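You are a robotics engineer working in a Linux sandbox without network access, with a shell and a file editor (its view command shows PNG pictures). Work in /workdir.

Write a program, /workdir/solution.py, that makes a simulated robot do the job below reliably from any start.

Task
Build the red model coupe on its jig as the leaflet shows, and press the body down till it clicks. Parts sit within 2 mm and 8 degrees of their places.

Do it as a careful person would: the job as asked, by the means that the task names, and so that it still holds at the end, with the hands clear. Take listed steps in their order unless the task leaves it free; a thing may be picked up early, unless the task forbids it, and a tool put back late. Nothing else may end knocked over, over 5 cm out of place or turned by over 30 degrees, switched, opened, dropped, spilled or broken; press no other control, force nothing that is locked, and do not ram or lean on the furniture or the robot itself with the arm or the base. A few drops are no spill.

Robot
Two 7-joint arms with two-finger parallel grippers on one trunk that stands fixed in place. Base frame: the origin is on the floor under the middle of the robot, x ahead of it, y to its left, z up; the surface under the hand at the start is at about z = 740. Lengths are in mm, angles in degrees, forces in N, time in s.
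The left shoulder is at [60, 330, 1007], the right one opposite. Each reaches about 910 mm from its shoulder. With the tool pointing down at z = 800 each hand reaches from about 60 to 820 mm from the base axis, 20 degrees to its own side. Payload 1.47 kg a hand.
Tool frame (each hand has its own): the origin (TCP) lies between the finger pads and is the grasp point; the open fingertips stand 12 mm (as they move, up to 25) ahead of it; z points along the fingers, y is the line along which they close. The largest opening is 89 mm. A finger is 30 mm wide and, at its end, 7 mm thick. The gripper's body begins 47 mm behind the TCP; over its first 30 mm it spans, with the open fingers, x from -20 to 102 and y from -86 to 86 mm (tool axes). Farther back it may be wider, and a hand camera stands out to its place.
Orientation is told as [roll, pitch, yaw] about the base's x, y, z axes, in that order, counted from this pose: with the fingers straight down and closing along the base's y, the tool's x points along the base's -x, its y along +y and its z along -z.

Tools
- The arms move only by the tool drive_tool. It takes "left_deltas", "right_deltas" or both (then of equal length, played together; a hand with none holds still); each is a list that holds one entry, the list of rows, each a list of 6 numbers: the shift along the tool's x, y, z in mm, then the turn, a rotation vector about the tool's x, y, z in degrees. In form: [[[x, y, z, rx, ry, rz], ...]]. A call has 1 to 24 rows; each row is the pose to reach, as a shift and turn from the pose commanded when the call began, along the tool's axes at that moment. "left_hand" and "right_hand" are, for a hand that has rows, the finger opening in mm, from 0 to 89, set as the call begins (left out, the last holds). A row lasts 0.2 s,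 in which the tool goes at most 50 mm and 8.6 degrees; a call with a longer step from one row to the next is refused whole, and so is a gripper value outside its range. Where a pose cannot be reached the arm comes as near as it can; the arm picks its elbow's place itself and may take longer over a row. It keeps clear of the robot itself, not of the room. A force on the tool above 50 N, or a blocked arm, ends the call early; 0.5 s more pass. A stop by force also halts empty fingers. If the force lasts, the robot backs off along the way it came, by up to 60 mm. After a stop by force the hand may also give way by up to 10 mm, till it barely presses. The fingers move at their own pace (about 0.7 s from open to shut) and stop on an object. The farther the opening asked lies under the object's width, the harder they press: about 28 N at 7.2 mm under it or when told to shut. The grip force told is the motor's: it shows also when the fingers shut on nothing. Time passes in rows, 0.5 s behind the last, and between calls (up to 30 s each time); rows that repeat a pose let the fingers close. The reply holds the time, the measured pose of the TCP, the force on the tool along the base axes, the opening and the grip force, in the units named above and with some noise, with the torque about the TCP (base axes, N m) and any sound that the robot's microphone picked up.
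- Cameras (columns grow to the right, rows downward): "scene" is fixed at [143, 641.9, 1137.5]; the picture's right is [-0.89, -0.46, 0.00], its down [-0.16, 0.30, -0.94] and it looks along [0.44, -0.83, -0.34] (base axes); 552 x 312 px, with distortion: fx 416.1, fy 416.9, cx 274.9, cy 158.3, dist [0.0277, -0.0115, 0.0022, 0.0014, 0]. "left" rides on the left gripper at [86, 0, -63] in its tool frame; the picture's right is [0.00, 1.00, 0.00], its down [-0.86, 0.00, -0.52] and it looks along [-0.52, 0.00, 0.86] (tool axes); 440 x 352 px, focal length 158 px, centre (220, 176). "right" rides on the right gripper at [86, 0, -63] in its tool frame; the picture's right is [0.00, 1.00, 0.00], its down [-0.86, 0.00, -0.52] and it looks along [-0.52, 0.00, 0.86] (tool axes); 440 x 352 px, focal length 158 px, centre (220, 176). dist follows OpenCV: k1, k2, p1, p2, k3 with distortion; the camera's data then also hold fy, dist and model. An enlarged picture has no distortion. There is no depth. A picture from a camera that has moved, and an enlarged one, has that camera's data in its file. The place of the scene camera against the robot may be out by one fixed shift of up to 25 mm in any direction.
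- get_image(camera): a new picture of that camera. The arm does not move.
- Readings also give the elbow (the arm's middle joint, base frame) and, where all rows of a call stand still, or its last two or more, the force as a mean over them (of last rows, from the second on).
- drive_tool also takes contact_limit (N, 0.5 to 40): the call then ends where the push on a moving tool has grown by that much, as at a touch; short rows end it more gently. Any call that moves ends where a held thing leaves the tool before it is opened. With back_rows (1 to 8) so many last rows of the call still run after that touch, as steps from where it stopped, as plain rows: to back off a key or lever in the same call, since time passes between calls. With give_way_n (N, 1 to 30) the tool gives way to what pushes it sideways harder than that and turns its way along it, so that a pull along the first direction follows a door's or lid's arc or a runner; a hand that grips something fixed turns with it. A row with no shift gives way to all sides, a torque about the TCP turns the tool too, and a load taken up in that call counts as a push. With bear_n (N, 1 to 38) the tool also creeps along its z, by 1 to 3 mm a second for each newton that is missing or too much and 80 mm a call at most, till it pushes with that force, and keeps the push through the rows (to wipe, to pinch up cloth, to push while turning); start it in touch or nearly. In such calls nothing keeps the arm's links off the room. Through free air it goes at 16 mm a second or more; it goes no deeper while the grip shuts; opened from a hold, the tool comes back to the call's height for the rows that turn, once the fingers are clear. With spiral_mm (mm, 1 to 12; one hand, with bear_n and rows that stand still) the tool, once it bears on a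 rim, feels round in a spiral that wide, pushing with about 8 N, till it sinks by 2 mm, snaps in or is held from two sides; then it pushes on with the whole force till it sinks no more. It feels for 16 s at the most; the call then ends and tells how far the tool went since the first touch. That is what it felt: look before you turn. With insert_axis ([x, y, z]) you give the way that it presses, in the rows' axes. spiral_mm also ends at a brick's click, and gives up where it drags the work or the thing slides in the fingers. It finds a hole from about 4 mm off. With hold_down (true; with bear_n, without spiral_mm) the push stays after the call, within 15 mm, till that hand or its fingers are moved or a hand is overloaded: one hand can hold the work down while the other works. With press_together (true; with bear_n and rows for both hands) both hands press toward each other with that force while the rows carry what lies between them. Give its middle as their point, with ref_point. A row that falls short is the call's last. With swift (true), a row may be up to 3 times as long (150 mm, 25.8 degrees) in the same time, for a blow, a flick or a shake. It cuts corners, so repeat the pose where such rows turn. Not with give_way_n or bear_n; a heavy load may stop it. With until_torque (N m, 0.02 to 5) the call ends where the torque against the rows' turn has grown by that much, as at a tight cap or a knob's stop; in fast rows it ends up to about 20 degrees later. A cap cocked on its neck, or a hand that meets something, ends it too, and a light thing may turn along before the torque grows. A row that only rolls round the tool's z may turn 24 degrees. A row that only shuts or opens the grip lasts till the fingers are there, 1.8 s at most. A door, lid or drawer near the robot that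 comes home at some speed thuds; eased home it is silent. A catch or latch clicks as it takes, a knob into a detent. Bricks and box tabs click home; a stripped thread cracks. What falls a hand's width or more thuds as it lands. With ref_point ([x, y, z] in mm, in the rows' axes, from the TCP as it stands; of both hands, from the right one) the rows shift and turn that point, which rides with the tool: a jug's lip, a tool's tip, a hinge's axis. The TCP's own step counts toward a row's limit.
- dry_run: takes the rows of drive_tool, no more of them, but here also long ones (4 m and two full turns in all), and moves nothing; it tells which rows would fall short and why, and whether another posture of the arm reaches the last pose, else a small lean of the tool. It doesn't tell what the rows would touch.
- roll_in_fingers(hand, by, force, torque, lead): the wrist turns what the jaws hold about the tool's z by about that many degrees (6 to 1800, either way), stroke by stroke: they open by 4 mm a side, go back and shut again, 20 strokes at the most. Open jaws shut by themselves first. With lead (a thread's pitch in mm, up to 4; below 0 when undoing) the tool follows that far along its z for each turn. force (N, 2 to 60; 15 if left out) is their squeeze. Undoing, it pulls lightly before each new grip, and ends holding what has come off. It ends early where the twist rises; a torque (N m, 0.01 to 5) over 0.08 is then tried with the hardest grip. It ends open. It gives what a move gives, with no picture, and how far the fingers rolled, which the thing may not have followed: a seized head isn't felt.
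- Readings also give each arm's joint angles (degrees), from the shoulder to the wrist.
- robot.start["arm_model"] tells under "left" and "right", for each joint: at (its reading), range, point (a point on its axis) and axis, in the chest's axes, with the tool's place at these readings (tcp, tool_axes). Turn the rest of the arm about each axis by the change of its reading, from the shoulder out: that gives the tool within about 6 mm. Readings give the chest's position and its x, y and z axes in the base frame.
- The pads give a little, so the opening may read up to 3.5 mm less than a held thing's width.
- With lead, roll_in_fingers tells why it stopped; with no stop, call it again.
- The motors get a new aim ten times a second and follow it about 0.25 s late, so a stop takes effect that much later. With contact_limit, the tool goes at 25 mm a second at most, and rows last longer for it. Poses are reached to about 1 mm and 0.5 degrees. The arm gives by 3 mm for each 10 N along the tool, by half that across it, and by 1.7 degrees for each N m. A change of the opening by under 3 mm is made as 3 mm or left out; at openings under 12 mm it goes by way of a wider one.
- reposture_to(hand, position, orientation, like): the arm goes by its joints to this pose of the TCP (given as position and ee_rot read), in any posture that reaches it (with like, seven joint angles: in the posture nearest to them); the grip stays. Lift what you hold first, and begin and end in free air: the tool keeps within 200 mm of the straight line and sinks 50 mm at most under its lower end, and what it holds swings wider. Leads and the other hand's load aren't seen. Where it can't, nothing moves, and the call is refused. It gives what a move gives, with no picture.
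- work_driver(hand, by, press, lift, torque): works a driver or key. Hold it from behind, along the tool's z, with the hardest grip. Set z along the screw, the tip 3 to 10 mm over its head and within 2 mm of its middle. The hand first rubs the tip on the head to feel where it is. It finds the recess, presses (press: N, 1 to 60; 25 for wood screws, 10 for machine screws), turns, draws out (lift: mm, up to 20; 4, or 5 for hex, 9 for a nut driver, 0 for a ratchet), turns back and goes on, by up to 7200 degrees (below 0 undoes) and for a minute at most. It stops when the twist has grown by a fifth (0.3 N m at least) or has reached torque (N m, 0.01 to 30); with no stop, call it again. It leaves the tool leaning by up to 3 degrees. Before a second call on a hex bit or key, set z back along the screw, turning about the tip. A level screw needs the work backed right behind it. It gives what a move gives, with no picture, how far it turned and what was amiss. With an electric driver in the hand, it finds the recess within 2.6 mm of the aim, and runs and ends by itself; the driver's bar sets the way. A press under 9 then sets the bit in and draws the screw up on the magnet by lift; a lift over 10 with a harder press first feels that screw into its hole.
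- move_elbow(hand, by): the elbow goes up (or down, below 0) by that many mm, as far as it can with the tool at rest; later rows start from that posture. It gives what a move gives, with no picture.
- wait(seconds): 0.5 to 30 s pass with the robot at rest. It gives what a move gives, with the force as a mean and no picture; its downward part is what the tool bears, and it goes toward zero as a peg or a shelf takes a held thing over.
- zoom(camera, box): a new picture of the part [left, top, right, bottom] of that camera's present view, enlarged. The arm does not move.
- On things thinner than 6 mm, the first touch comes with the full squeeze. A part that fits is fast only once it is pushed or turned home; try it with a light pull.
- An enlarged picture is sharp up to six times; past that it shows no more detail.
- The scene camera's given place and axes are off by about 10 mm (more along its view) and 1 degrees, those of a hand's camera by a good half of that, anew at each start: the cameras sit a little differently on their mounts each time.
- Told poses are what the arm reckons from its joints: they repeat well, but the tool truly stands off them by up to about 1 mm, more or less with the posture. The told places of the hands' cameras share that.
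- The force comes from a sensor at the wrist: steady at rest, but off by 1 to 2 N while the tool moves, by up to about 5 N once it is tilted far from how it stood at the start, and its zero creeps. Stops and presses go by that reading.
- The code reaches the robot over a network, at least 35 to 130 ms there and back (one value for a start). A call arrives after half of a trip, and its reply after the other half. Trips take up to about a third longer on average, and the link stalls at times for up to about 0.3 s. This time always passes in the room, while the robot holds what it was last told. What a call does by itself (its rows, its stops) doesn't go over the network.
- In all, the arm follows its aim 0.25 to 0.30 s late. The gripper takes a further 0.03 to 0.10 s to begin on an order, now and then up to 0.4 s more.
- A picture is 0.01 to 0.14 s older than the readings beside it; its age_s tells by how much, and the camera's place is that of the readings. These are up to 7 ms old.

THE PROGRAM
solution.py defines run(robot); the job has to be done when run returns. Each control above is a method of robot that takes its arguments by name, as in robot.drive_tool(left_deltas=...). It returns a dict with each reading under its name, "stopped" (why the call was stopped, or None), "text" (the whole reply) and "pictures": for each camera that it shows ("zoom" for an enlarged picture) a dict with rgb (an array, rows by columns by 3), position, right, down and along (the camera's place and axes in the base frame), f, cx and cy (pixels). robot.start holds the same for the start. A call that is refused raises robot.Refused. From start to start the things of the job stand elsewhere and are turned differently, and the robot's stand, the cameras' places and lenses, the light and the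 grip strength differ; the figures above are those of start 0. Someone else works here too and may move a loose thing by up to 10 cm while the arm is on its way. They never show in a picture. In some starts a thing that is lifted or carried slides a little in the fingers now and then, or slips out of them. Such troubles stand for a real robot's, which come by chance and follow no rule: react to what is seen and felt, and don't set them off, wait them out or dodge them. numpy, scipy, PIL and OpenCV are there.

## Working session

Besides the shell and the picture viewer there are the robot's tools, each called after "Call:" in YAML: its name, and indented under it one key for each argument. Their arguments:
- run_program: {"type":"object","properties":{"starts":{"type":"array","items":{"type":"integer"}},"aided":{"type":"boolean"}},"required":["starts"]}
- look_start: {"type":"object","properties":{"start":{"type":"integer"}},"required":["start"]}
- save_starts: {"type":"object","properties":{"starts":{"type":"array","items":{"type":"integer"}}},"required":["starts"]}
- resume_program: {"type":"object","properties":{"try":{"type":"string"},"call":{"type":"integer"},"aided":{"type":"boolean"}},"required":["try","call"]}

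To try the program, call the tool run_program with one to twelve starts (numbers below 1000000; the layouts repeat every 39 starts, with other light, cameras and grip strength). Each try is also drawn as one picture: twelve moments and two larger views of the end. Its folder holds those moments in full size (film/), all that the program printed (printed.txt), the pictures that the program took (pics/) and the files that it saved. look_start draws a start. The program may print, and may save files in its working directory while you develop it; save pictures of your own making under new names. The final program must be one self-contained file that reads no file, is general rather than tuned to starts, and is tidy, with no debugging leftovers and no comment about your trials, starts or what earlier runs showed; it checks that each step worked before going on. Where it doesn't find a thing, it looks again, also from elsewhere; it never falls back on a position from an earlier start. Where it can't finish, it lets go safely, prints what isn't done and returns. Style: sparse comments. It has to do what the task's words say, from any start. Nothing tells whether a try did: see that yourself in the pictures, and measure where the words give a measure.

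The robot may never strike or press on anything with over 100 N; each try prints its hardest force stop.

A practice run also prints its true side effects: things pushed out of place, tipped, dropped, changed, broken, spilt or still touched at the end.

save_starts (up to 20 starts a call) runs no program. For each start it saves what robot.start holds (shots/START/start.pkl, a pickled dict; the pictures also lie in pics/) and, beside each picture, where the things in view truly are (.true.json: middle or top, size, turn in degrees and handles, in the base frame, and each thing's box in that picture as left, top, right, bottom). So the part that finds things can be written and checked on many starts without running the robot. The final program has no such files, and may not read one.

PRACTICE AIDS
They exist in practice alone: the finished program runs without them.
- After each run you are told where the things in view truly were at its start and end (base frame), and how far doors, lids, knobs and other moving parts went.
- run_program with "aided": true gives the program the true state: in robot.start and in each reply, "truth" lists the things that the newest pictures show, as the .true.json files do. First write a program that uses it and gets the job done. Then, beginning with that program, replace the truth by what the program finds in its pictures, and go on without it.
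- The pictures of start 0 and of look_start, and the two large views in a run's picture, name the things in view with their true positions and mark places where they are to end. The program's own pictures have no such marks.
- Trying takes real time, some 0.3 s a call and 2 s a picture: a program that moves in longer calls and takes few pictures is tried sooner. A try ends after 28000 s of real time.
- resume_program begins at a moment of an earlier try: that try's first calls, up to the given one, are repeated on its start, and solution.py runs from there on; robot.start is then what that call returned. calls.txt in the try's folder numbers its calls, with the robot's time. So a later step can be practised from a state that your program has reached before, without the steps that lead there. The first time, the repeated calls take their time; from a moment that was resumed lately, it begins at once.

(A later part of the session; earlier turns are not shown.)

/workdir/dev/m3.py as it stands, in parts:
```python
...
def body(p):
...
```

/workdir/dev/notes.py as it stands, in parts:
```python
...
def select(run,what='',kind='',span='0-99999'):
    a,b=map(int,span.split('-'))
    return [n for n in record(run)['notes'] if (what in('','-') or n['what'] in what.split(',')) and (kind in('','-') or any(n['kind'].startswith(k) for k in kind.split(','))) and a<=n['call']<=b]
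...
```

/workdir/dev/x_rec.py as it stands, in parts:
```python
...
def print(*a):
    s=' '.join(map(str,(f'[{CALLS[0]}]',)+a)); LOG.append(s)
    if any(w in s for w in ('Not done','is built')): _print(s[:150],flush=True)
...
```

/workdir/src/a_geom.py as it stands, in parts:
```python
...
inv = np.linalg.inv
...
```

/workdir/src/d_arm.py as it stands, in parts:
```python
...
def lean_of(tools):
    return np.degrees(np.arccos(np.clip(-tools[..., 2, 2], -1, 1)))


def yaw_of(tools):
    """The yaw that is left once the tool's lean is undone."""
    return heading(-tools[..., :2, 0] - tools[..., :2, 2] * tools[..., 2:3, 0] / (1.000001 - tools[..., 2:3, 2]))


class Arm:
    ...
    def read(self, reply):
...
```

Call:
run_program:
  starts: [146,185,89,91,93,94]

```text
start 146: the program ran to its end; ended at 1792 s after 822 calls; force stops 0; side effects: none; picture: runs/040_start146/film.png
truly, at the start (base frame, mm): wheel set middle [608.0, 201.0, 759.0], turned 18.0 degrees; wheel set middle [569.0, -64.0, 759.0], turned 150.0 degrees; engine block middle [561.0, 115.0, 755.0], turned 6.0 degrees; intake plenum middle [640.0, -48.0, 754.0], turned 110.0 degrees; rear silencer middle [678.0, 236.0, 746.0], turned -89.0 degrees; spare wheel middle [575.0, -221.0, 751.0], turned 92.0 degrees; cockpit tub middle [786.0, -403.0, 758.0], turned -23.0 degrees; tan bucket seat middle [686.0, -211.0, 766.0], turned 0.0 degrees; tan bucket seat middle [583.0, -144.0, 766.0], turned 149.0 degrees; cockpit dashboard middle [669.0, -300.0, 757.0], turned 105.0 degrees; rear wing middle [560.0, -373.0, 746.0], turned -168.0 degrees; coupe body middle [792.0, -95.0, 770.0], turned -90.0 degrees; black floor pan middle [680.0, -95.0, 769.0], turned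 -90.0 degrees; coupe project board middle [720.0, -95.0, 753.0], turned -90.0 degrees
truly, at the end (base frame, mm): wheel set middle [679.0, -150.0, 772.0], turned -90.0 degrees; wheel set middle [679.0, -43.0, 772.0], turned 90.0 degrees; engine block middle [680.0, -41.0, 778.0], turned -91.0 degrees; intake plenum middle [670.0, -41.0, 787.0], turned 88.0 degrees; intake plenum middle [689.0, -42.0, 787.0], turned -90.0 degrees; rear silencer middle [679.0, -12.0, 774.0], turned -90.0 degrees; spare wheel middle [680.0, -169.0, 772.0], turned 27.0 degrees; cockpit tub middle [679.0, -97.0, 778.0], turned -90.0 degrees; tan bucket seat middle [663.0, -86.0, 786.0], turned -91.0 degrees; tan bucket seat middle [695.0, -86.0, 786.0], turned -90.0 degrees; cockpit dashboard middle [679.0, -120.0, 785.0], turned -90.0 degrees; rear wing middle [680.0, -14.0, 804.0], turned -90.0 degrees; coupe body middle [680.0, -96.0, 786.0], turned -90.0 degrees
[820] The coupe is built and its body has clicked home.

start 185: the program ran to its end; ended at 2176 s after 1140 calls; force stops 0; side effects: none; picture: runs/040_start185/film.png
truly, at the start (base frame, mm): wheel set middle [608.0, 201.0, 759.0], turned 18.0 degrees; wheel set middle [569.0, -64.0, 759.0], turned 150.0 degrees; engine block middle [561.0, 115.0, 755.0], turned 6.0 degrees; intake plenum middle [640.0, -48.0, 754.0], turned 110.0 degrees; rear silencer middle [678.0, 236.0, 746.0], turned -89.0 degrees; spare wheel middle [575.0, -221.0, 751.0], turned 92.0 degrees; cockpit tub middle [786.0, -403.0, 758.0], turned -23.0 degrees; tan bucket seat middle [686.0, -211.0, 766.0], turned 0.0 degrees; tan bucket seat middle [583.0, -144.0, 766.0], turned 149.0 degrees; cockpit dashboard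 middle [669.0, -300.0, 757.0], turned 105.0 degrees; rear wing middle [560.0, -373.0, 746.0], turned -168.0 degrees; coupe body middle [792.0, -95.0, 770.0], turned -90.0 degrees; black floor pan middle [680.0, -95.0, 769.0], turned -90.0 degrees
truly, at the end (base frame, mm): wheel set middle [680.0, -150.0, 772.0], turned -90.0 degrees; wheel set middle [680.0, -43.0, 772.0], turned 90.0 degrees; engine block middle [680.0, -41.0, 778.0], turned -90.0 degrees; intake plenum middle [670.0, -42.0, 787.0], turned 89.0 degrees; intake plenum middle [691.0, -42.0, 787.0], turned -90.0 degrees; rear silencer middle [680.0, -12.0, 774.0], turned -90.0 degrees; spare wheel middle [680.0, -169.0, 772.0], turned 37.0 degrees; cockpit tub middle [680.0, -97.0, 778.0], turned -90.0 degrees; tan bucket seat middle [664.0, -85.0, 786.0], turned -90.0 degrees; tan bucket seat middle [696.0, -85.0, 786.0], turned -90.0 degrees; cockpit dashboard middle [680.0, -119.0, 785.0], turned -91.0 degrees; rear wing middle [560.0, -373.0, 746.0], turned -168.0 degrees; coupe body middle [680.0, -93.0, 788.0], turned -91.0 degrees
[1138] Not done: no engine was found. Still to be fitted: engine, plenum, plenum, silencer, spare wheel, tub, seat, seat, dashboard, body, wing.

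start 89: the program ran to its end; ended at 1486 s after 818 calls; force stops 0; side effects: none; picture: runs/040_start89/film.png
truly, at the start (base frame, mm): wheel set middle [606.0, 144.0, 763.0], turned 91.0 degrees; wheel set middle [641.0, 18.0, 763.0], turned 167.0 degrees; engine block middle [508.0, -88.0, 754.0], turned -55.0 degrees; intake plenum middle [733.0, 120.0, 754.0], turned 30.0 degrees; intake plenum middle [736.0, 5.0, 754.0], turned 107.0 degrees; rear silencer middle [681.0, 189.0, 746.0], turned -140.0 degrees; spare wheel middle [531.0, -323.0, 754.0], turned 126.0 degrees; cockpit tub middle [773.0, -382.0, 760.0], turned 150.0 degrees; tan bucket seat middle [767.0, -476.0, 756.0], turned -57.0 degrees; tan bucket seat middle [553.0, -140.0, 766.0], turned -153.0 degrees; cockpit dashboard middle [543.0, -464.0, 747.0], turned 95.0 degrees; rear wing middle [662.0, -383.0, 756.0], turned 0.0 degrees; coupe body middle [773.0, -170.0, 770.0], turned 86.0 degrees; black floor pan middle [630.0, -145.0, 769.0], turned -90.0 degrees; coupe project board middle [670.0, -145.0, 753.0], turned -90.0 degrees
truly, at the end (base frame, mm): wheel set middle [629.0, -200.0, 772.0], turned 90.0 degrees; wheel set middle [629.0, -93.0, 772.0], turned 90.0 degrees; engine block middle [629.0, -90.0, 778.0], turned -90.0 degrees; intake plenum middle [619.0, -90.0, 787.0], turned -89.0 degrees; rear silencer middle [630.0, -62.0, 774.0], turned -90.0 degrees; spare wheel middle [629.0, -219.0, 772.0], turned 115.0 degrees; cockpit tub middle [630.0, -147.0, 778.0], turned -90.0 degrees; tan bucket seat middle [645.0, -135.0, 786.0], turned -90.0 degrees; tan bucket seat middle [613.0, -135.0, 786.0], turned -90.0 degrees; cockpit dashboard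 middle [629.0, -169.0, 785.0], turned -90.0 degrees; rear wing middle [630.0, -64.0, 804.0], turned -90.0 degrees; coupe body middle [630.0, -145.0, 786.0], turned -90.0 degrees
[814] The coupe is built and its body has clicked home.

start 91: the program ran to its end; ended at 1679 s after 934 calls; force stops 0; side effects: none; picture: runs/040_start91/film.png
truly, at the start (base frame, mm): wheel set middle [522.0, 165.0, 759.0], turned 172.0 degrees; wheel set middle [476.0, 35.0, 759.0], turned -27.0 degrees; engine block middle [722.0, 142.0, 760.0], turned -72.0 degrees; intake plenum middle [593.0, 95.0, 754.0], turned -135.0 degrees; intake plenum middle [718.0, -308.0, 754.0], turned -149.0 degrees; rear silencer middle [652.0, -10.0, 756.0], turned -102.0 degrees; spare wheel middle [589.0, -397.0, 754.0], turned 63.0 degrees; cockpit tub middle [658.0, -400.0, 760.0], turned 17.0 degrees; tan bucket seat middle [456.0, -326.0, 756.0], turned 40.0 degrees; tan bucket seat middle [503.0, -60.0, 766.0], turned 81.0 degrees; cockpit dashboard middle [516.0, -428.0, 757.0], turned 94.0 degrees; rear wing middle [478.0, -218.0, 753.0], turned 77.0 degrees; coupe body middle [692.0, -145.0, 770.0], turned -90.0 degrees; black floor pan middle [580.0, -145.0, 769.0], turned -90.0 degrees; coupe project board middle [620.0, -145.0, 753.0], turned -90.0 degrees
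truly, at the end (base frame, mm): wheel set middle [580.0, -200.0, 772.0], turned 90.0 degrees; wheel set middle [580.0, -93.0, 772.0], turned -90.0 degrees; engine block middle [579.0, -91.0, 778.0], turned -90.0 degrees; intake plenum middle [569.0, -91.0, 787.0], turned 90.0 degrees; intake plenum middle [589.0, -91.0, 787.0], turned -90.0 degrees; rear silencer middle [579.0, -63.0, 774.0], turned -90.0 degrees; spare wheel middle [580.0, -219.0, 772.0], turned 67.0 degrees; cockpit tub middle [580.0, -147.0, 778.0], turned -90.0 degrees; tan bucket seat middle [595.0, -136.0, 786.0], turned -90.0 degrees; tan bucket seat middle [563.0, -136.0, 786.0], turned -90.0 degrees; cockpit dashboard middle [579.0, -170.0, 785.0], turned -90.0 degrees; rear wing middle [579.0, -64.0, 804.0], turned -89.0 degrees; coupe body middle [580.0, -146.0, 786.0], turned -89.0 degrees; black floor pan middle [580.0, -145.0, 769.0], turned -90.0 degrees
[932] The coupe is built and its body has clicked home.

start 93: the program ran to its end; ended at 1712 s after 885 calls; force stops 0; side effects: none; picture: runs/040_start93/film.png
truly, at the start (base frame, mm): wheel set middle [556.0, 190.0, 758.0], turned 138.0 degrees; wheel set middle [390.0, 34.0, 753.0], turned -171.0 degrees; engine block middle [457.0, -124.0, 751.0], turned -150.0 degrees; intake plenum middle [651.0, 208.0, 751.0], turned 82.0 degrees; intake plenum middle [756.0, 41.0, 754.0], turned 8.0 degrees; rear silencer middle [492.0, -28.0, 756.0], turned -111.0 degrees; spare wheel middle [456.0, -249.0, 744.0], turned -19.0 degrees; cockpit tub middle [698.0, -335.0, 760.0], turned -90.0 degrees; tan bucket seat middle [758.0, -380.0, 766.0], turned 112.0 degrees; tan bucket seat middle [461.0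, -178.0, 756.0], turned 180.0 degrees; cockpit dashboard middle [502.0, -417.0, 753.0], turned -20.0 degrees; rear wing middle [617.0, -290.0, 756.0], turned 161.0 degrees; coupe body middle [717.0, -112.0, 770.0], turned 88.0 degrees; black floor pan middle [580.0, -95.0, 769.0], turned -90.0 degrees; coupe project board middle [620.0, -95.0, 753.0], turned -90.0 degrees
truly, at the end (base frame, mm): wheel set middle [580.0, -150.0, 772.0], turned -90.0 degrees; wheel set middle [580.0, -43.0, 772.0], turned 90.0 degrees; engine block middle [580.0, -40.0, 778.0], turned -91.0 degrees; intake plenum middle [589.0, -41.0, 787.0], turned 89.0 degrees; intake plenum middle [569.0, -41.0, 787.0], turned 89.0 degrees; rear silencer middle [579.0, -12.0, 774.0], turned -91.0 degrees; spare wheel middle [580.0, -169.0, 772.0], turned 53.0 degrees; cockpit tub middle [580.0, -97.0, 778.0], turned -90.0 degrees; tan bucket seat middle [595.0, -85.0, 786.0], turned -90.0 degrees; tan bucket seat middle [564.0, -85.0, 786.0], turned -91.0 degrees; cockpit dashboard middle [579.0, -119.0, 785.0], turned -91.0 degrees; rear wing middle [580.0, -13.0, 804.0], turned -90.0 degrees; coupe body middle [580.0, -95.0, 786.0], turned -90.0 degrees
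[881] The coupe is built and its body has clicked home.

start 94: the program ran to its end; ended at 1517 s after 742 calls; force stops 0; side effects: none; picture: runs/040_start94/film.png
truly, at the start (base frame, mm): wheel set middle [621.0, 278.0, 753.0], turned 92.0 degrees; wheel set middle [687.0, 216.0, 763.0], turned 86.0 degrees; engine block middle [800.0, 259.0, 757.0], turned 54.0 degrees; intake plenum middle [558.0, 14.0, 754.0], turned -148.0 degrees; intake plenum middle [768.0, 144.0, 754.0], turned 176.0 degrees; rear silencer middle [509.0, 76.0, 746.0], turned -49.0 degrees; spare wheel middle [662.0, -280.0, 754.0], turned -153.0 degrees; cockpit tub middle [752.0, -365.0, 756.0], turned 156.0 degrees; tan bucket seat middle [663.0, -355.0, 756.0], turned 174.0 degrees; tan bucket seat middle [543.0, -134.0, 766.0], turned -38.0 degrees; cockpit dashboard middle [542.0, -258.0, 757.0], turned -134.0 degrees; rear wing middle [635.0, -239.0, 756.0], turned 94.0 degrees; coupe body middle [741.0, -201.0, 770.0], turned -91.0 degrees; black floor pan middle [630.0, -45.0, 769.0], turned -90.0 degrees; coupe project board middle [670.0, -45.0, 753.0], turned -90.0 degrees
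truly, at the end (base frame, mm): wheel set middle [629.0, -100.0, 772.0], turned 90.0 degrees; wheel set middle [630.0, 7.0, 772.0], turned 90.0 degrees; engine block middle [630.0, 9.0, 778.0], turned -90.0 degrees; intake plenum middle [620.0, 8.0, 787.0], turned -90.0 degrees; intake plenum middle [640.0, 9.0, 787.0], turned 90.0 degrees; rear silencer middle [629.0, 38.0, 774.0], turned -89.0 degrees; spare wheel middle [630.0, -119.0, 772.0], turned -156.0 degrees; cockpit tub middle [629.0, -47.0, 778.0], turned -90.0 degrees; tan bucket seat middle [614.0, -36.0, 786.0], turned -90.0 degrees; tan bucket seat middle [645.0, -36.0, 786.0], turned -90.0 degrees; cockpit dashboard middle [629.0, -70.0, 785.0], turned -90.0 degrees; rear wing middle [629.0, 36.0, 804.0], turned -90.0 degrees; coupe body middle [630.0, -46.0, 786.0], turned -90.0 degrees
[740] The coupe is built and its body has clicked home.
```

```bash
cd /workdir && n=$(grep -n "===== body" runs/040_start185/log.txt | head -1 | cut -d: -f1); tail -n +$((n-14)) runs/040_start185/log.txt | grep -v "straight\|rummage" | tr -s ' ' | cut -c1-150 | head -70
```

```text
[654] check dashb [ 0. 0. 0.2 -0.1 0.9 -0.8] 0.57 base [-0. -0.2 -0.1]
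[660] check wheel [0.5 0.4 0.1 0. 0. 0.2] 0.63 base [-0.2 0.1 -0.3]
[666] check wheel [-0.1 -0.1 -0.4 0.6 -0. 0.3] 0.52 base [-0.2 -0.2 -0.3]
[671] check engin [-0. -0.1 -0.1 -0.8 1. -0.2] 0.54 base [-0. -0.2 -0.2]
[677] check plenu [-0.6 0.5 -0.7 1.3 0. 0. ] 0.69 base [ 0. -0.2 0.1]
[683] check plenu [ 0.5 -0.2 0.2 1.7 -0.8 -0.2] 0.78 base [ 0.4 -0.2 -0.3]
[690] check silen [ 0.6 -0.2 0.2 -0.1 -0.5 -0.1] 0.63 base [-0.1 -0.1 0.3]
[697] check spare [ 0.5 -0.1 0. -0.7 -0.9 -0. ] 0.71 base [-0.1 -0.2 0.2]
[704] check tub [ 0.1 -0.2 0. 0.1 -0. -0.2] 0.63 base [-0.1 -0.3 0.2]
[710] check seat [-0.6 -0.1 -0.5 -0.9 -0.3 -0.2] 0.6 base [ 0. -0.1 0.2]
[718] check seat [-0.5 0. -0.1 0.4 0.2 -0.3] 0.57 base [-0. 0. 0.]
[724] check dashb [ 0.1 -0.1 0.3 0.3 -0.3 -0.8] 0.58 base [-0. -0.1 -0.1]
[724] ===== body
[735] examine body [ 254 252 250 -114 -138] 0.49 [404.6 154.9 759. ] 0
[735] pick right cost 0.4 w80 lean 0 gap 6.0 True
[735] pick right cost 0.4 w80 lean 0 gap 6.0 True
[740] pre [-0.9 -0.4 0. ] 0.52
[743] grip 78.8 79.6 [-0.4 0.2 -0. ] [ 0.6 -0.1 -0.7]
[746] sight [0. 0. 0.] 0 0.0
[747] hand [ 0. 0.2 -0.3] [ 0.1 0.4 -0.3] 0.56
[753] hand [ 0.2 -1.9 -2.9] [-0.8 4. 0.7] 0.32
[753] miss 0.0 [ 0. -2.1 2.2 0.9 3.9 -0.9] [ 0.3 -0.1 -1.4]
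[764] check body [-2.6 -0. 1.3 -0. -0.4 -0.4] 0.57 base [-0. -0. -0.]
[776] check body [-2.7 0.1 1.6 -0.1 -0.4 -0.2] 0.53 base [0. 0. 0.]
[784] check wheel [ 0.2 0.5 -0.2 0.6 -0. -0.1] 0.67 base [-0. 0. -0.]
[791] check wheel [-0.6 -0.2 -0.5 0.4 0. -0.7] 0.51 base [ 0.1 -0. 0. ]
[797] check engin [ 0. -0. 0. 0. 0. -0.] 0.0 base [0. 0. 0.]
[807] check engin [ 0. 0. -0. 0. -0. 0.] 0.0 base [-0.1 -0. -0. ]
[815] examine engine [ 25 12 10 -2 -61] 0.42 [680.5 -46.1 785.9] 87
[815] The engine is out of its place.
[821] check silen [-0. -0. 0. -0. -0. -0.] 0.0 base [ 0. 0. -0.]
[830] check silen [ 0. -0. 0. 0. 0. -0.] 0.0 base [-0. -0.2 0.1]
[837] examine silencer [ -6 -7 -10 -12 -13] 0.31 [678.9 -10.8 757.4] 90
[837] The silencer is out of its place.
[844] check spare [ 0. 0. 0. 0. 0. -0.] 0.0 base [0. 0. 0.]
[852] check spare [ 0. 0. 0. 0. 0. -0.] 0.0 base [0. 0. 0.]
[865] examine spare wheel [ -3 -8 -8 -10 -16] 0.32 [ 674.9 -166.4 776.1] 93
[865] The spare wheel is out of its place.
[871] check tub [ 0. 0. 0. -0. -0. 0.] 0.0 base [-0.1 0. 0.1]
[880] check tub [0. 0. 0. 0. 0. 0.] 0.0 base [-0.1 0. -0.3]
[890] examine tub [ -67 -67 -85 -112 -114] 0.12 [677.7 -95.3 773.9] 172
[890] The tub is out of its place.
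[890] Trying again: the body does not sit in its place.
[890] ===== engine
[902] examine engine [33 32 28 24 17] 0.44 [681.6 -48.2 785.8] 90
[996] survey wing560,-371 sile591,74 dash721,-82 plen593,135 plen590,22
[1067] survey wing560,-372 sile591,74 plen593,135 plen593,162 dash722,-39
[1138] survey wing560,-371 sile591,74 dash721,-83 plen593,157 plen591,21
[1138] Not done: no engine was found. Still to be fitted: engine, plenum, plenum, silencer, spare wheel, tub, seat, seat, dashboard, body, wing.
[1140] cpu 1710
```

```bash
cd /workdir/dev && ls x_*; grep -l "resume\|STATE0\|pickle.loads" *.py; cat build.py; cat > t55.py <<'E'
import glob,re
for f in sorted(glob.glob('/workdir/runs/0[34][0-9]_*/log.txt')):
    s=open(f).read()
    if '===== body' not in s: continue
    b=s.split('===== body')[-1].split('===== wing')[0]; g=lambda p:' | '.join(' '.join(x.split()) for x in re.findall(p,b)[:2])
    c=re.findall(r'check body \[ *(\S+)',b)
    if c and (abs(float(c[0])+.3)>.65 or 'pick left' in b): print(f.split('/')[3],g(r'pick (\w+)')[:5],g(r'examine body.*\[(.*)\]'),'pre',g(r'pre \[(.*)\]'),'sight',g(r'sight (.*)'),'check',g(r'check body \[( *\S+ +\S+ +\S+)'))
E
python3 t55.py
```

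```text
x_base.py
x_creep.py
x_flip.py
x_probe.py
x_rec.py
x_srv.py
x_state.py
x_survey.py
x_t.py
mkres.py
x_state.py
"""usage: build.py [--final] [extra.py ...]; joins src/*.py into solution.py. Lines ending in #DEV are dropped in the final build."""
import sys,glob,re
final='--final' in sys.argv
out=''
for f in sorted(glob.glob('/workdir/src/[a-z]_*.py'))+[a for a in sys.argv[1:] if a.endswith('.py')]:
    t=''
    for l in open(f):
        if re.match(r'from [a-z]_\w+ import',l): continue
        if final and l.rstrip().endswith('#DEV'): continue
        t+=l
    out+=t.strip('\n')+'\n\n\n'
open('/workdir/solution.py','w').write(out.rstrip('\n')+'\n')
compile(out,'solution.py','exec')
030_start22 left 742.5 5.6 768.8 pre -0.5 -0.1 0. sight [0. 0. 0.] 0 0.0 check -0.3 -0.2 0.6 | 0.2 -0.4 -0.4
030_start25 right 792.9 4.3 768.9 pre -1.1 -0.3 0. sight [0. 0. 0.] 0 0.0 | [0. 0. 0.] 0 0.0 check 1. -0.2 1.5 | 1.2 -0.5 0.3
031_start27 left 702.5 -5.4 769.6 pre -0.4 1. -0. sight [ 0.4 0.3 -0.1] 28 0.23 check -0.5 0.5 1.3 | -0.5 -0.2 0.
031_start31 left 692.3 5.2 769.3 pre -0.3 -0.4 0. sight [-0.1 0.1 -0. ] 29 0.24 check -0.9 -0.1 1.2 | -0.2 -0.2 0.
032_start32 left  686. 36.1 769.2 pre 0. -0.5 0. sight [0. 0. 0.] 0 0.0 check 0. 0.1 0.7 | -0. -0.1 -0.6
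032_start34 left  692.5 4.9 769. pre -0.2 -0.1 0. sight [0. 0. 0.] 0 0.0 check 0.3 -0.3 0.7 | 0.2 0.1 -0.3
032_start36 right 741.8 -45. 769.9 pre 0.3 0.5 0. sight [0. 0. 0.] 0 0.0 check 0.5 -0.3 1. | 0.6 -0.2 0.2
033_start64 left  393.8 -9.7 759.3 pre -0. 0.5 -0. sight [0. 0. 0.] 0 0.0 check -0.2 0.2 1. | -0.5 -0.2 -0.
033_start75 right 742.6 -43.9 769.1 pre -0.5 0.1 -0. sight [0. 0. 0.] 0 0.0 check 0.4 0.1 1.1 | 0.3 0.1 -0.2
036_start79 left  692.4 4.7 768.9 pre -0.1 -0.1 0. sight [ 0.2 -0. -0. ] 31 0.25 check -0.7 0.4 1.2 | -0.5 0.1 -0.1
037_start84 left  680.9 -5.4 768.4 | 676.9 103. 768.8 pre -0.3 -0.2 -0. sight [0. 0. 0.] 0 0.0 check -0.4 0.4 1. | -0. 0.1 -0.4
039_start86 left  692.3 4.7 768.9 pre -0.1 0.2 0. sight [ 0. 0.2 -0. ] 2 0.02 check -0.2 0.1 0.8 | 0. 0.3 -0.3
040_start185 right 404.6 154.9 759. pre -0.9 -0.4 0. sight [0. 0. 0.] 0 0.0 check -2.6 -0. 1.3 | -2.7 0.1 1.6
040_start91 right 691.8 -144.4 769.4 pre 0.3 0.1 -0. sight [0. 0. 0.] 0 0.0 check 0.5 -0.2 1.2 | 0.2 -0.5 0.3
040_start93 right 718.4 -112.4 769.8 pre 0.4 0.2 -0. sight [0. 0. 0.] 0 0.0 check 0.4 0.4 0. | -0.3 0.7 0.5
```

```bash
cd /workdir/dev && cat mkres.py x_state.py; cat > t56.py <<'E'
from notes import *
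for n in select('040_start185','sight,pre,hand','-','520-760'):
    v=n['views'][0]; print(n['call'],n['what'],n['kind'],n['arms'][0][1].round(1),n['arms'][1][1].round(1),'yaw',yaw_of(v['tool']).round(),lean_of(v['tool']).round(),(inv(n['pose'])@v['tool'])[:3,3].round(1))
E
python3 t56.py; NV=1 C=3 S=1.2 python3 notes.py 040_start185 pre,hand,sight,check body 724-770
```

```text
"""mkres.py RUN CALL: writes dev/x_state.py with restore(robot) -> (bench, part) as of the last note at or before CALL"""
from replay import *
import base64,zlib
R=record(sys.argv[1]); n=[n for n in R['notes'] if n['call']<=int(sys.argv[2])][-1]
print(n['what'],n['kind'],n['call'])
blob=base64.b64encode(zlib.compress(pickle.dumps((R.get('first') or R['calls'][0][2],{k:v for k,v in n.items() if k!='views'})))).decode()
open('/workdir/dev/x_state.py','w').write(f'''import pickle,base64,zlib
FIRST,_N=pickle.loads(zlib.decompress(base64.b64decode("{blob}")))
def restore(robot):
    now=robot.start; K={{k.name:k for k,*_ in STEPS}}
    robot.start=dict(FIRST,pictures={{k:dict(p,rgb=np.zeros((352,440,3),'u1')) for k,p in FIRST['pictures'].items()}})
    b=(globals().get('Builder') or Bench)(robot); t=b.table
    now=robot.wait(seconds=0.5)
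    for a,(m,o,c) in zip(b.arms,_N['arms']): a.mount,a.offset,a.bias_terms=m,o,c; a.read(now); a.told_aim=a.told
    t.jig,t.leaflet=_N['jig'],_N['leaflet']
    for k,p,pl in _N['others']+[(_N['kind'],_N['pose'],None)]:
        t.parts.append(Part(K[k],p)); t.parts[-1].step=None if pl is None else STEPS[pl]
    return b,t.parts[-1]
''')
import pickle,base64,zlib
FIRST,_N=pickle.loads(zlib.decompress(base64.b64decode("eJzNWHtcTOkbnzJRRC4tySJr16bLNE0X1ba9x3Uicku2VTJNp2Y0zWQuuhBt99ahcNjdxCLCsiRy1zsi1mLdc4sf7SJbTK5ZWv3ec8vkUn0+v39+59Nnzjnv+zzP+32+73N5Tyn8FaP68+grmbQnOmm0qrg4PJIMJPhaPEFLfrPDlMeTKlTSGB87oUDYWYFHacPjVBq5Vq5S+tjNcHfzFLg72bl6uAmGoZvQzUMgDGOkcDxcrdIiGaTnZMf9sJNSlVIrkWrDo1RqKY5knIUCUbOQKyuE/rQq9RwdzhlBUkKRsRlVHK6UK6N97Ly8BF7MULRaHseZbUY8WyVXau0kymgFrqFQM9ZcRQJP6uYm8EDYXb3oNzdqahjtjrOrh0jgxrmjiFDFI12PYZSAm/sw2mE3oZvAO6yzWh4ta8mLSCjwpix4IwsUMR7eAndOriUzyClX1mtm+l1u2Hk3WlTESRmTQ/HiTvPCscPItKSHGWvJjys7+g5BXq60/2700s7IV0+KIG9qj5xFrpRnXhx3Xm/95yjyoiWc3d29qburaJgXBUkqwzVaOyOOuN2m6BEOeysiSaAxzHBlQ0bI+hbmxHhKv3OT1ODbAEOjYWEkYUZHLCnmsRfRtUXckmGkvRibNyaKusSY1JN9yHOipXGii1EA08KcofcfcKLn+wFN68CTP1FX/lsdsJ8ZwYluLeO75RqQTLoj3m49z2gNS+NoJ8VYsBt9EVbvhLyRyz3eC3zG7VHsKvqhjA2x3pEdwcKKGCL05tzIFMVpdJ0R66UWLHKjZGDsjU9hZXUHGXsYGc552TItGPmkQHYRGWMS0b6Ylbc0To93OGGpM+Kw1weyhVYCzbIXWRe5rcAJq3eSh9mpDSzh4H3mu7bIJCPqu7+bTmTzwkTP95OKcT6I49OvLwNRLz7NjGBh7IPe4x4bjkHcdkhC6SkUl0Z5xhpMZO3MH8BqLX/JIu/WMuFa8tnMEZabwMobZR8lSzNZz4n7eFbXfjrS+S0xNG/caLNci+n3k4aTw3HCPE4u1erUaC2q75hppLgSpx/NmwETvZW62LhEAdpiNS6I1Sm0colaLUkkCctwNY72XaNV66RacjlKeFqSJDopIxmR5WQAL4McaRJBZpFTSPsAk4AOGaRMSJhFahPjcErFNMqLzMlmZjsQJr5kYGDguCZ00T8BPC0ZkTPSht7rp/MwGrZNGka/H1mGkWiaMKO3g5S5yETUajJ347V8kfafJ348uDLPAKtkPNV3/ArIEUFr8yNV8cpWlB1tVlyykJXAyTH58QXrb4Dr216FxlbUQWZpiUKFwvHj2rNvzfl+yV/lwHby9X7zJXUwWxpWNaZDFaNtEoUCee6ndFQRptIE9DZHQMcPektEb1I6YfJ1nItoY2ROH1+MVn2hxc5QFuui9fmUds5SmiXZ8I/rSUTThA5bpCwv9aBxy+MLEyIwGqTM/+N6i/7FG/6S1AL/SY02misRILf8uX1o7m1A6038uB4n5zzy09pqz3EgNjh5+56IWma9YOT2cdoT2XQxFsOUNdk3YiyKgacj+FTtaxcX93RMxGBSjObiy7a5YDB928wF827bJhcFx+yK1bJacOLAvsUd64OBNTheVZreNhecHMcFa6edXOgIC4k6NjxWFYkraEY0VO6aSrRskzFBZRTVUv3QwVc6fx23Qax3qM0YsG9yHapzmydTj6jJ0PcpqMnM/jqu8Epn1GSYIRxFHSqaOFeF9PhttsWwD3R10Yc1t60Uo9EPyzY3tKi1bcpO13OyWGuyCGUcVd85lFggt4Z27QeKYVvTQ6LY+h0vZOXmGIHCxnPlWneM7RfqpUxLo6fjrdnR6LWcthPTM9ozPc+fHZWy/RKL8maM4wRfkiBv7gccZKO+zFV0ul38tVx7aPaCV2JQk4rtTXFXtvQRVAQrng0c5CyGR9hggIavIr/9dJs5M11V3Rd3vHhUDOpYbbjleciuc/M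zmGZTK/Cv2dT/PpLLc77dtd8cMbhgYXqLd34vo32zotIrMyQAaU9d8nTC7N5iYMt0J2babYuDcJpIIobcg1Ev6qhRyCOZrpfDXDjRQSuNI99hhzsn+rKahIVWpVKEG3dMjg+j3sgu+JGO2XK6GVwz3GaUOlkIlWd5TNvnUsbPKtT+eXkuOkecoBLOnzpHUAOh6BxRQ92HIuHNzINeEobu9i9w2bL/78ySrXo3p/St59RHpkeGsIej5F1sXKuYB2Y6aBarPd+eRRD3zCgr5rJKemUwu+9qY+02ppPYqNHLerFry5nvDeTeho+mEzBOJ2jgoqF8WaHZ1CE275y+Sgri82Mm7RTD/+x9YPWPWiwGtSXO3YL5fZnparaigPszpvtt9UwSgyubMsuHpKxmEuL+vfxLTr4/o6SlItJpoxjqh+cMCzi+mdG+a/XlQZe66SiV+xw5vLHHajHEIiZceLylkdGeYnbIpFDp8qFAlf1qlEeyHQwbASxZzWyMY0oNLtv5XuYE13dcvO/ACTFkF2EAcaMfzpzWAOl0Oqo58eNlqD2hb0MZjr4NCb5UolCQE3aYEPwYuTISDWhwap6Pzp/4Bw5W/AB+Jt05U4oe6A/2Kd4OFgz9rPeIawbQZ7j7D38s3QUEGxct+tUpHavtZ7hUV49OfYdsEnx9twNHfnKY2IMAyt6LJi6ykujPDarfEnopFTSGOv2nuGwX/GZLqRl23wCG195dZdkhG+O1etXTnZ3oMFv+oePfW5S5Lxec6lE1DbgXfP7ZmyYD2PN7Q/9bFVVlS27VTQnYkYbxr35JjUP51wW0nM+iBWSgjdLP9GUQKTZI9KvW3d/W/7s5fiOWRN45UVHl1/1YIzoXG4AZOU9b05DVPpSdFLgkSoF/6Iz8FqnjzGT3Pa8MoGbcrA03I9eDjUvkzxTLLpXdUq8cMNXze+x6z5Ub0TgMzfWg5YLVh/r362YC1650LxUFz9LvLnf9Y8aks36dnZY1GT4zASVrS2mkRP2/4Zl924m0o0orw9V0HSf4EarIxFYhi9502OfmkwTOzR3kF4KWMh/YOLESZALtoEbxU/ssLCht4cBURG637xJXXliTBIIkSVKieyp0zI1ZYHpJoh9su/2KyCMVFpR0EFYPyoSvH5gXiZCdn4pq/lmlbB/kwCwSdSldRKtAg35ef3DX1FmQv+KLtFdogfibt/nJUVOA/VerutShKPC88Tr2EQJq/cSli03oLGgS86rhl9Gx4OWY4qsHJkXoD2bOsvx2XCwoujumP+k/Ba73eT32MbKzxTF19Lx/2gc0oBNCahEp0cgiVBJ1ZKt4F8Y9t7569wHMeGK5YeyxanjpQGXO0ltr4YMnl2eOWJ2KlbitrHxVXg18Jtm62NQ+gAt7HK7qiueCKd2J6VaLE/UHPpEUO45aDx/tLJM0BM6HOZmnL65EMWMV90fgRHn7ie2iiZOocbt4GY7Ot60Bru5k62D2ai04I/BY6PzaAGKmOpx4ZJ4K3hy7fNx8Vxr2pHjlPZPXBjgr6ds/3TquA9lOZ3WaoxnwQM2EO8IRMXqNo3r/jpBM+NC8Uhgx4Ts4os/ikV6IYPUFl96b/m0nwR2zSNmN1lBu/NzsnvsLA/h+/09JLnWb4X5eJ9MhM9TwWHDKU0NlOpadU+m1/Nxm8Ix0+sS+3gB6zbHq5f2oEFrtXrRR9WOy/mJVpdUT6yQwsvpI3qZThWC6wzN56T8GEFCwtZfIrv20dsSV0XJl6+U1wTfc548GFeArQ68ZqDQmyALfmV+BHhnrxsaikD0UNVd2EoVske8Kx5eNKrAzvl82dj0BZi1Y9w1cGqwvE4/b++BGAqwZYdhz9pw37J5b6nkN2YlMW0o2tDdkTRFYfrz8g5/Yb6G+5J15vaTgGhTpsryrHtcBk7yb5oOul8M96TczK4oXYqLf5jZkD3sIQ5O3+/bveR1umrbNZIZuBfR/vrDicEicPq9hDDHAczdMPO17NX+wHgQVDu91dYMBGNYUwRkO7afVgo5TO00bhba8hKjdfSkd3Et7SaBSCZRW/meTVBPBmcijYrvSNAyEX/UYXmuAR+/qrKr/TgdE7YykMn4JNFiHndc0yfTu5mW+X5iVQKm1snP6ShfoXwbu/1prAOtzyoYO792+xhVgkkXOdjBBX5OtAC3OtnbwvTILFEqsv76HgOZ9HbV1ZKIadjkKl53eloZd/v7002wUAl0mnK+64i0BC8z/fa2MzAAW85cKSl2m6yuupGwNlmcAnUv0oaQINeDttRiRgOyY+jU+3tinnUB5VLzGKXClLrZVVv92PTvq4alkYD065CxV8w/5WHtGl6QAESCGxM9Mw2zheu1vaHH/mD3TC84kg7/zCh6vefQF6O6zyo+sDNY/z2v6/NhuZ2h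a/8P1op0p4EjIndEHkPyYtNR586PbCZaPWPVug1XlkXinZYW5wHL8+NzsNwagKP8152R4Jtg2eXevN2/SsMDKvuPMkAO1bsvOnCrKBT2/5BXVSwAcd/xFP+slwfoeMLY632s0PFh9KMh7Ribsd/hmfiqVWA/nq7Sz2wm0A2LVXCNHtEpxdau8FmYcsTR9rAQ3L94OoerA9h+yL2w4HQQHHLYI/K0kDct+UgaDENz8JZf7/t1dBerGr/nZ7002cNl7fLTwcKBesCv9+F5eDnjuNe/3252DwKh9ZwZHIDu/T9qfu7e9ldUsi6S+gdWx9MmgNbie55vOxyPzIXftxVbVOug3V949aXU6rOFh6wYO/RPIRYMXnzqpA6Y/fv5LFZJrOhp4J7CzFMaX9TsaOaUXdm9mseFuYTrAw8367PopAvwVO7B3HpLbPfPF8tKhLu2C+/H/9vCKVQkHShogr4o3ZMCAGsjT538yOuMkbEPLcoNL6b1qwDsmz7QUPgY8/UG/h79Deq2sVjfPyqvRvwah31pR0WXoFxq45qm8NPngeDhgvOtqkN9T39CttmmjnQbk3h6bcg7JPUjqqnC8roGXXTMnJ3f9TG97OS4rNHECaDpeQ5y/rAE2O07nUpUgcVpo+dhfuv+vbNifcBjiXgt5/Y7bTdp+CfBExJCmx41tscGzld6xVUJe78V1/KM3AI/3406LawcgwwauyyQF/wWAdJO5")))
def restore(robot):
    now=robot.start; K={k.name:k for k,*_ in STEPS}
    robot.start=dict(FIRST,pictures={k:dict(p,rgb=np.zeros((352,440,3),'u1')) for k,p in FIRST['pictures'].items()})
    b=(globals().get('Builder') or Bench)(robot); t=b.table
    now=robot.wait(seconds=0.5)
    for a,(m,o,c) in zip(b.arms,_N['arms']): a.mount,a.offset,a.camera_bias=m,o,c; a.read(now); a.told_aim=a.told
    t.jig,t.leaflet=_N['jig'],_N['leaflet']
    for k,p,pl in _N['others']+[(_N['kind'],_N['pose'],None)]:
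        t.parts.append(Part(K[k],p)); t.parts[-1].step=None if pl is None else STEPS[pl]
    return b,t.parts[-1]
524 sight tub [ 0.3  0.6 -0.4] [ 0.9  0.6 -0.2] yaw 90.0 15.0 [-1.3  0.2 26.7]
525 hand tub [ 0.3  1.2 -0.3] [ 0.9  0.6 -0.2] yaw 90.0 15.0 [-2.1 -0.1 30.7]
531 hand tub [ 0.3  1.2 -0.3] [ 0.9  0.6 -0.2] yaw 90.0 18.0 [-2.2 -0.  30.6]
555 pre seat [ 0.3  1.2 -0.3] [ 0.9  0.6 -0.2] yaw -31.0 0.0 [-15.   -0.3  77.5]
562 sight seat [ 0.3  1.2 -0.3] [ 0.9  0.6 -0.2] yaw 90.0 0.0 [-14.7  -0.   49.3]
563 hand seat [ 0.4  0.7 -0.3] [ 0.9  0.6 -0.2] yaw 90.0 0.0 [-13.3  -0.2  50. ]
568 hand seat [ 0.4  0.7 -0.3] [ 0.9  0.6 -0.2] yaw 89.0 2.0 [-10.8   0.1  50.4]
594 pre seat [ 0.4  0.7 -0.3] [ 0.9  0.6 -0.2] yaw 180.0 1.0 [-14.9  -0.3  76.9]
603 sight seat [ 0.4  0.7 -0.3] [ 0.9  0.6 -0.2] yaw 90.0 0.0 [-15.1  -0.   49.4]
604 hand seat [ 0.7  0.4 -0.2] [ 0.9  0.6 -0.2] yaw 90.0 0.0 [-14.8   0.2  49.1]
609 hand seat [ 0.7  0.4 -0.2] [ 0.9  0.6 -0.2] yaw 91.0 0.0 [-14.7   0.4  49. ]
631 pre dashboard [ 0.7  0.4 -0.2] [ 0.9  0.6 -0.2] yaw 105.0 0.0 [-0.1  0.3 54.9]
639 sight dashboard [ 0.7  0.4 -0.2] [ 0.9  0.6 -0.2] yaw -91.0 1.0 [-0.4  0.2 27.5]
640 hand dashboard [ 0.7  0.1 -0.3] [ 0.9  0.6 -0.2] yaw -91.0 1.0 [-0.2  0.  27.2]
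645 hand dashboard [ 0.7  0.1 -0.3] [ 0.9  0.6 -0.2] yaw -91.0 1.0 [ 0.   0.1 27.1]
740 pre body [ 0.7  0.1 -0.3] [ 0.9  0.6 -0.2] yaw -77.0 0.0 [ 3.6  1.3 49.9]
746 sight body [ 0.7  0.1 -0.3] [ 0.9  0.6 -0.2] yaw -90.0 0.0 [ 3.6  0.2 21.5]
747 hand body [ 0.7  0.1 -0.3] [ 0.9  0.6 -0.2] yaw -90.0 0.0 [ 3.6 -0.3 21.4]
753 hand body [ 0.7  0.1 -0.3] [ 0.9  0.6 -0.2] yaw -91.0 1.0 [ 3.9  1.6 18.7]
5
```

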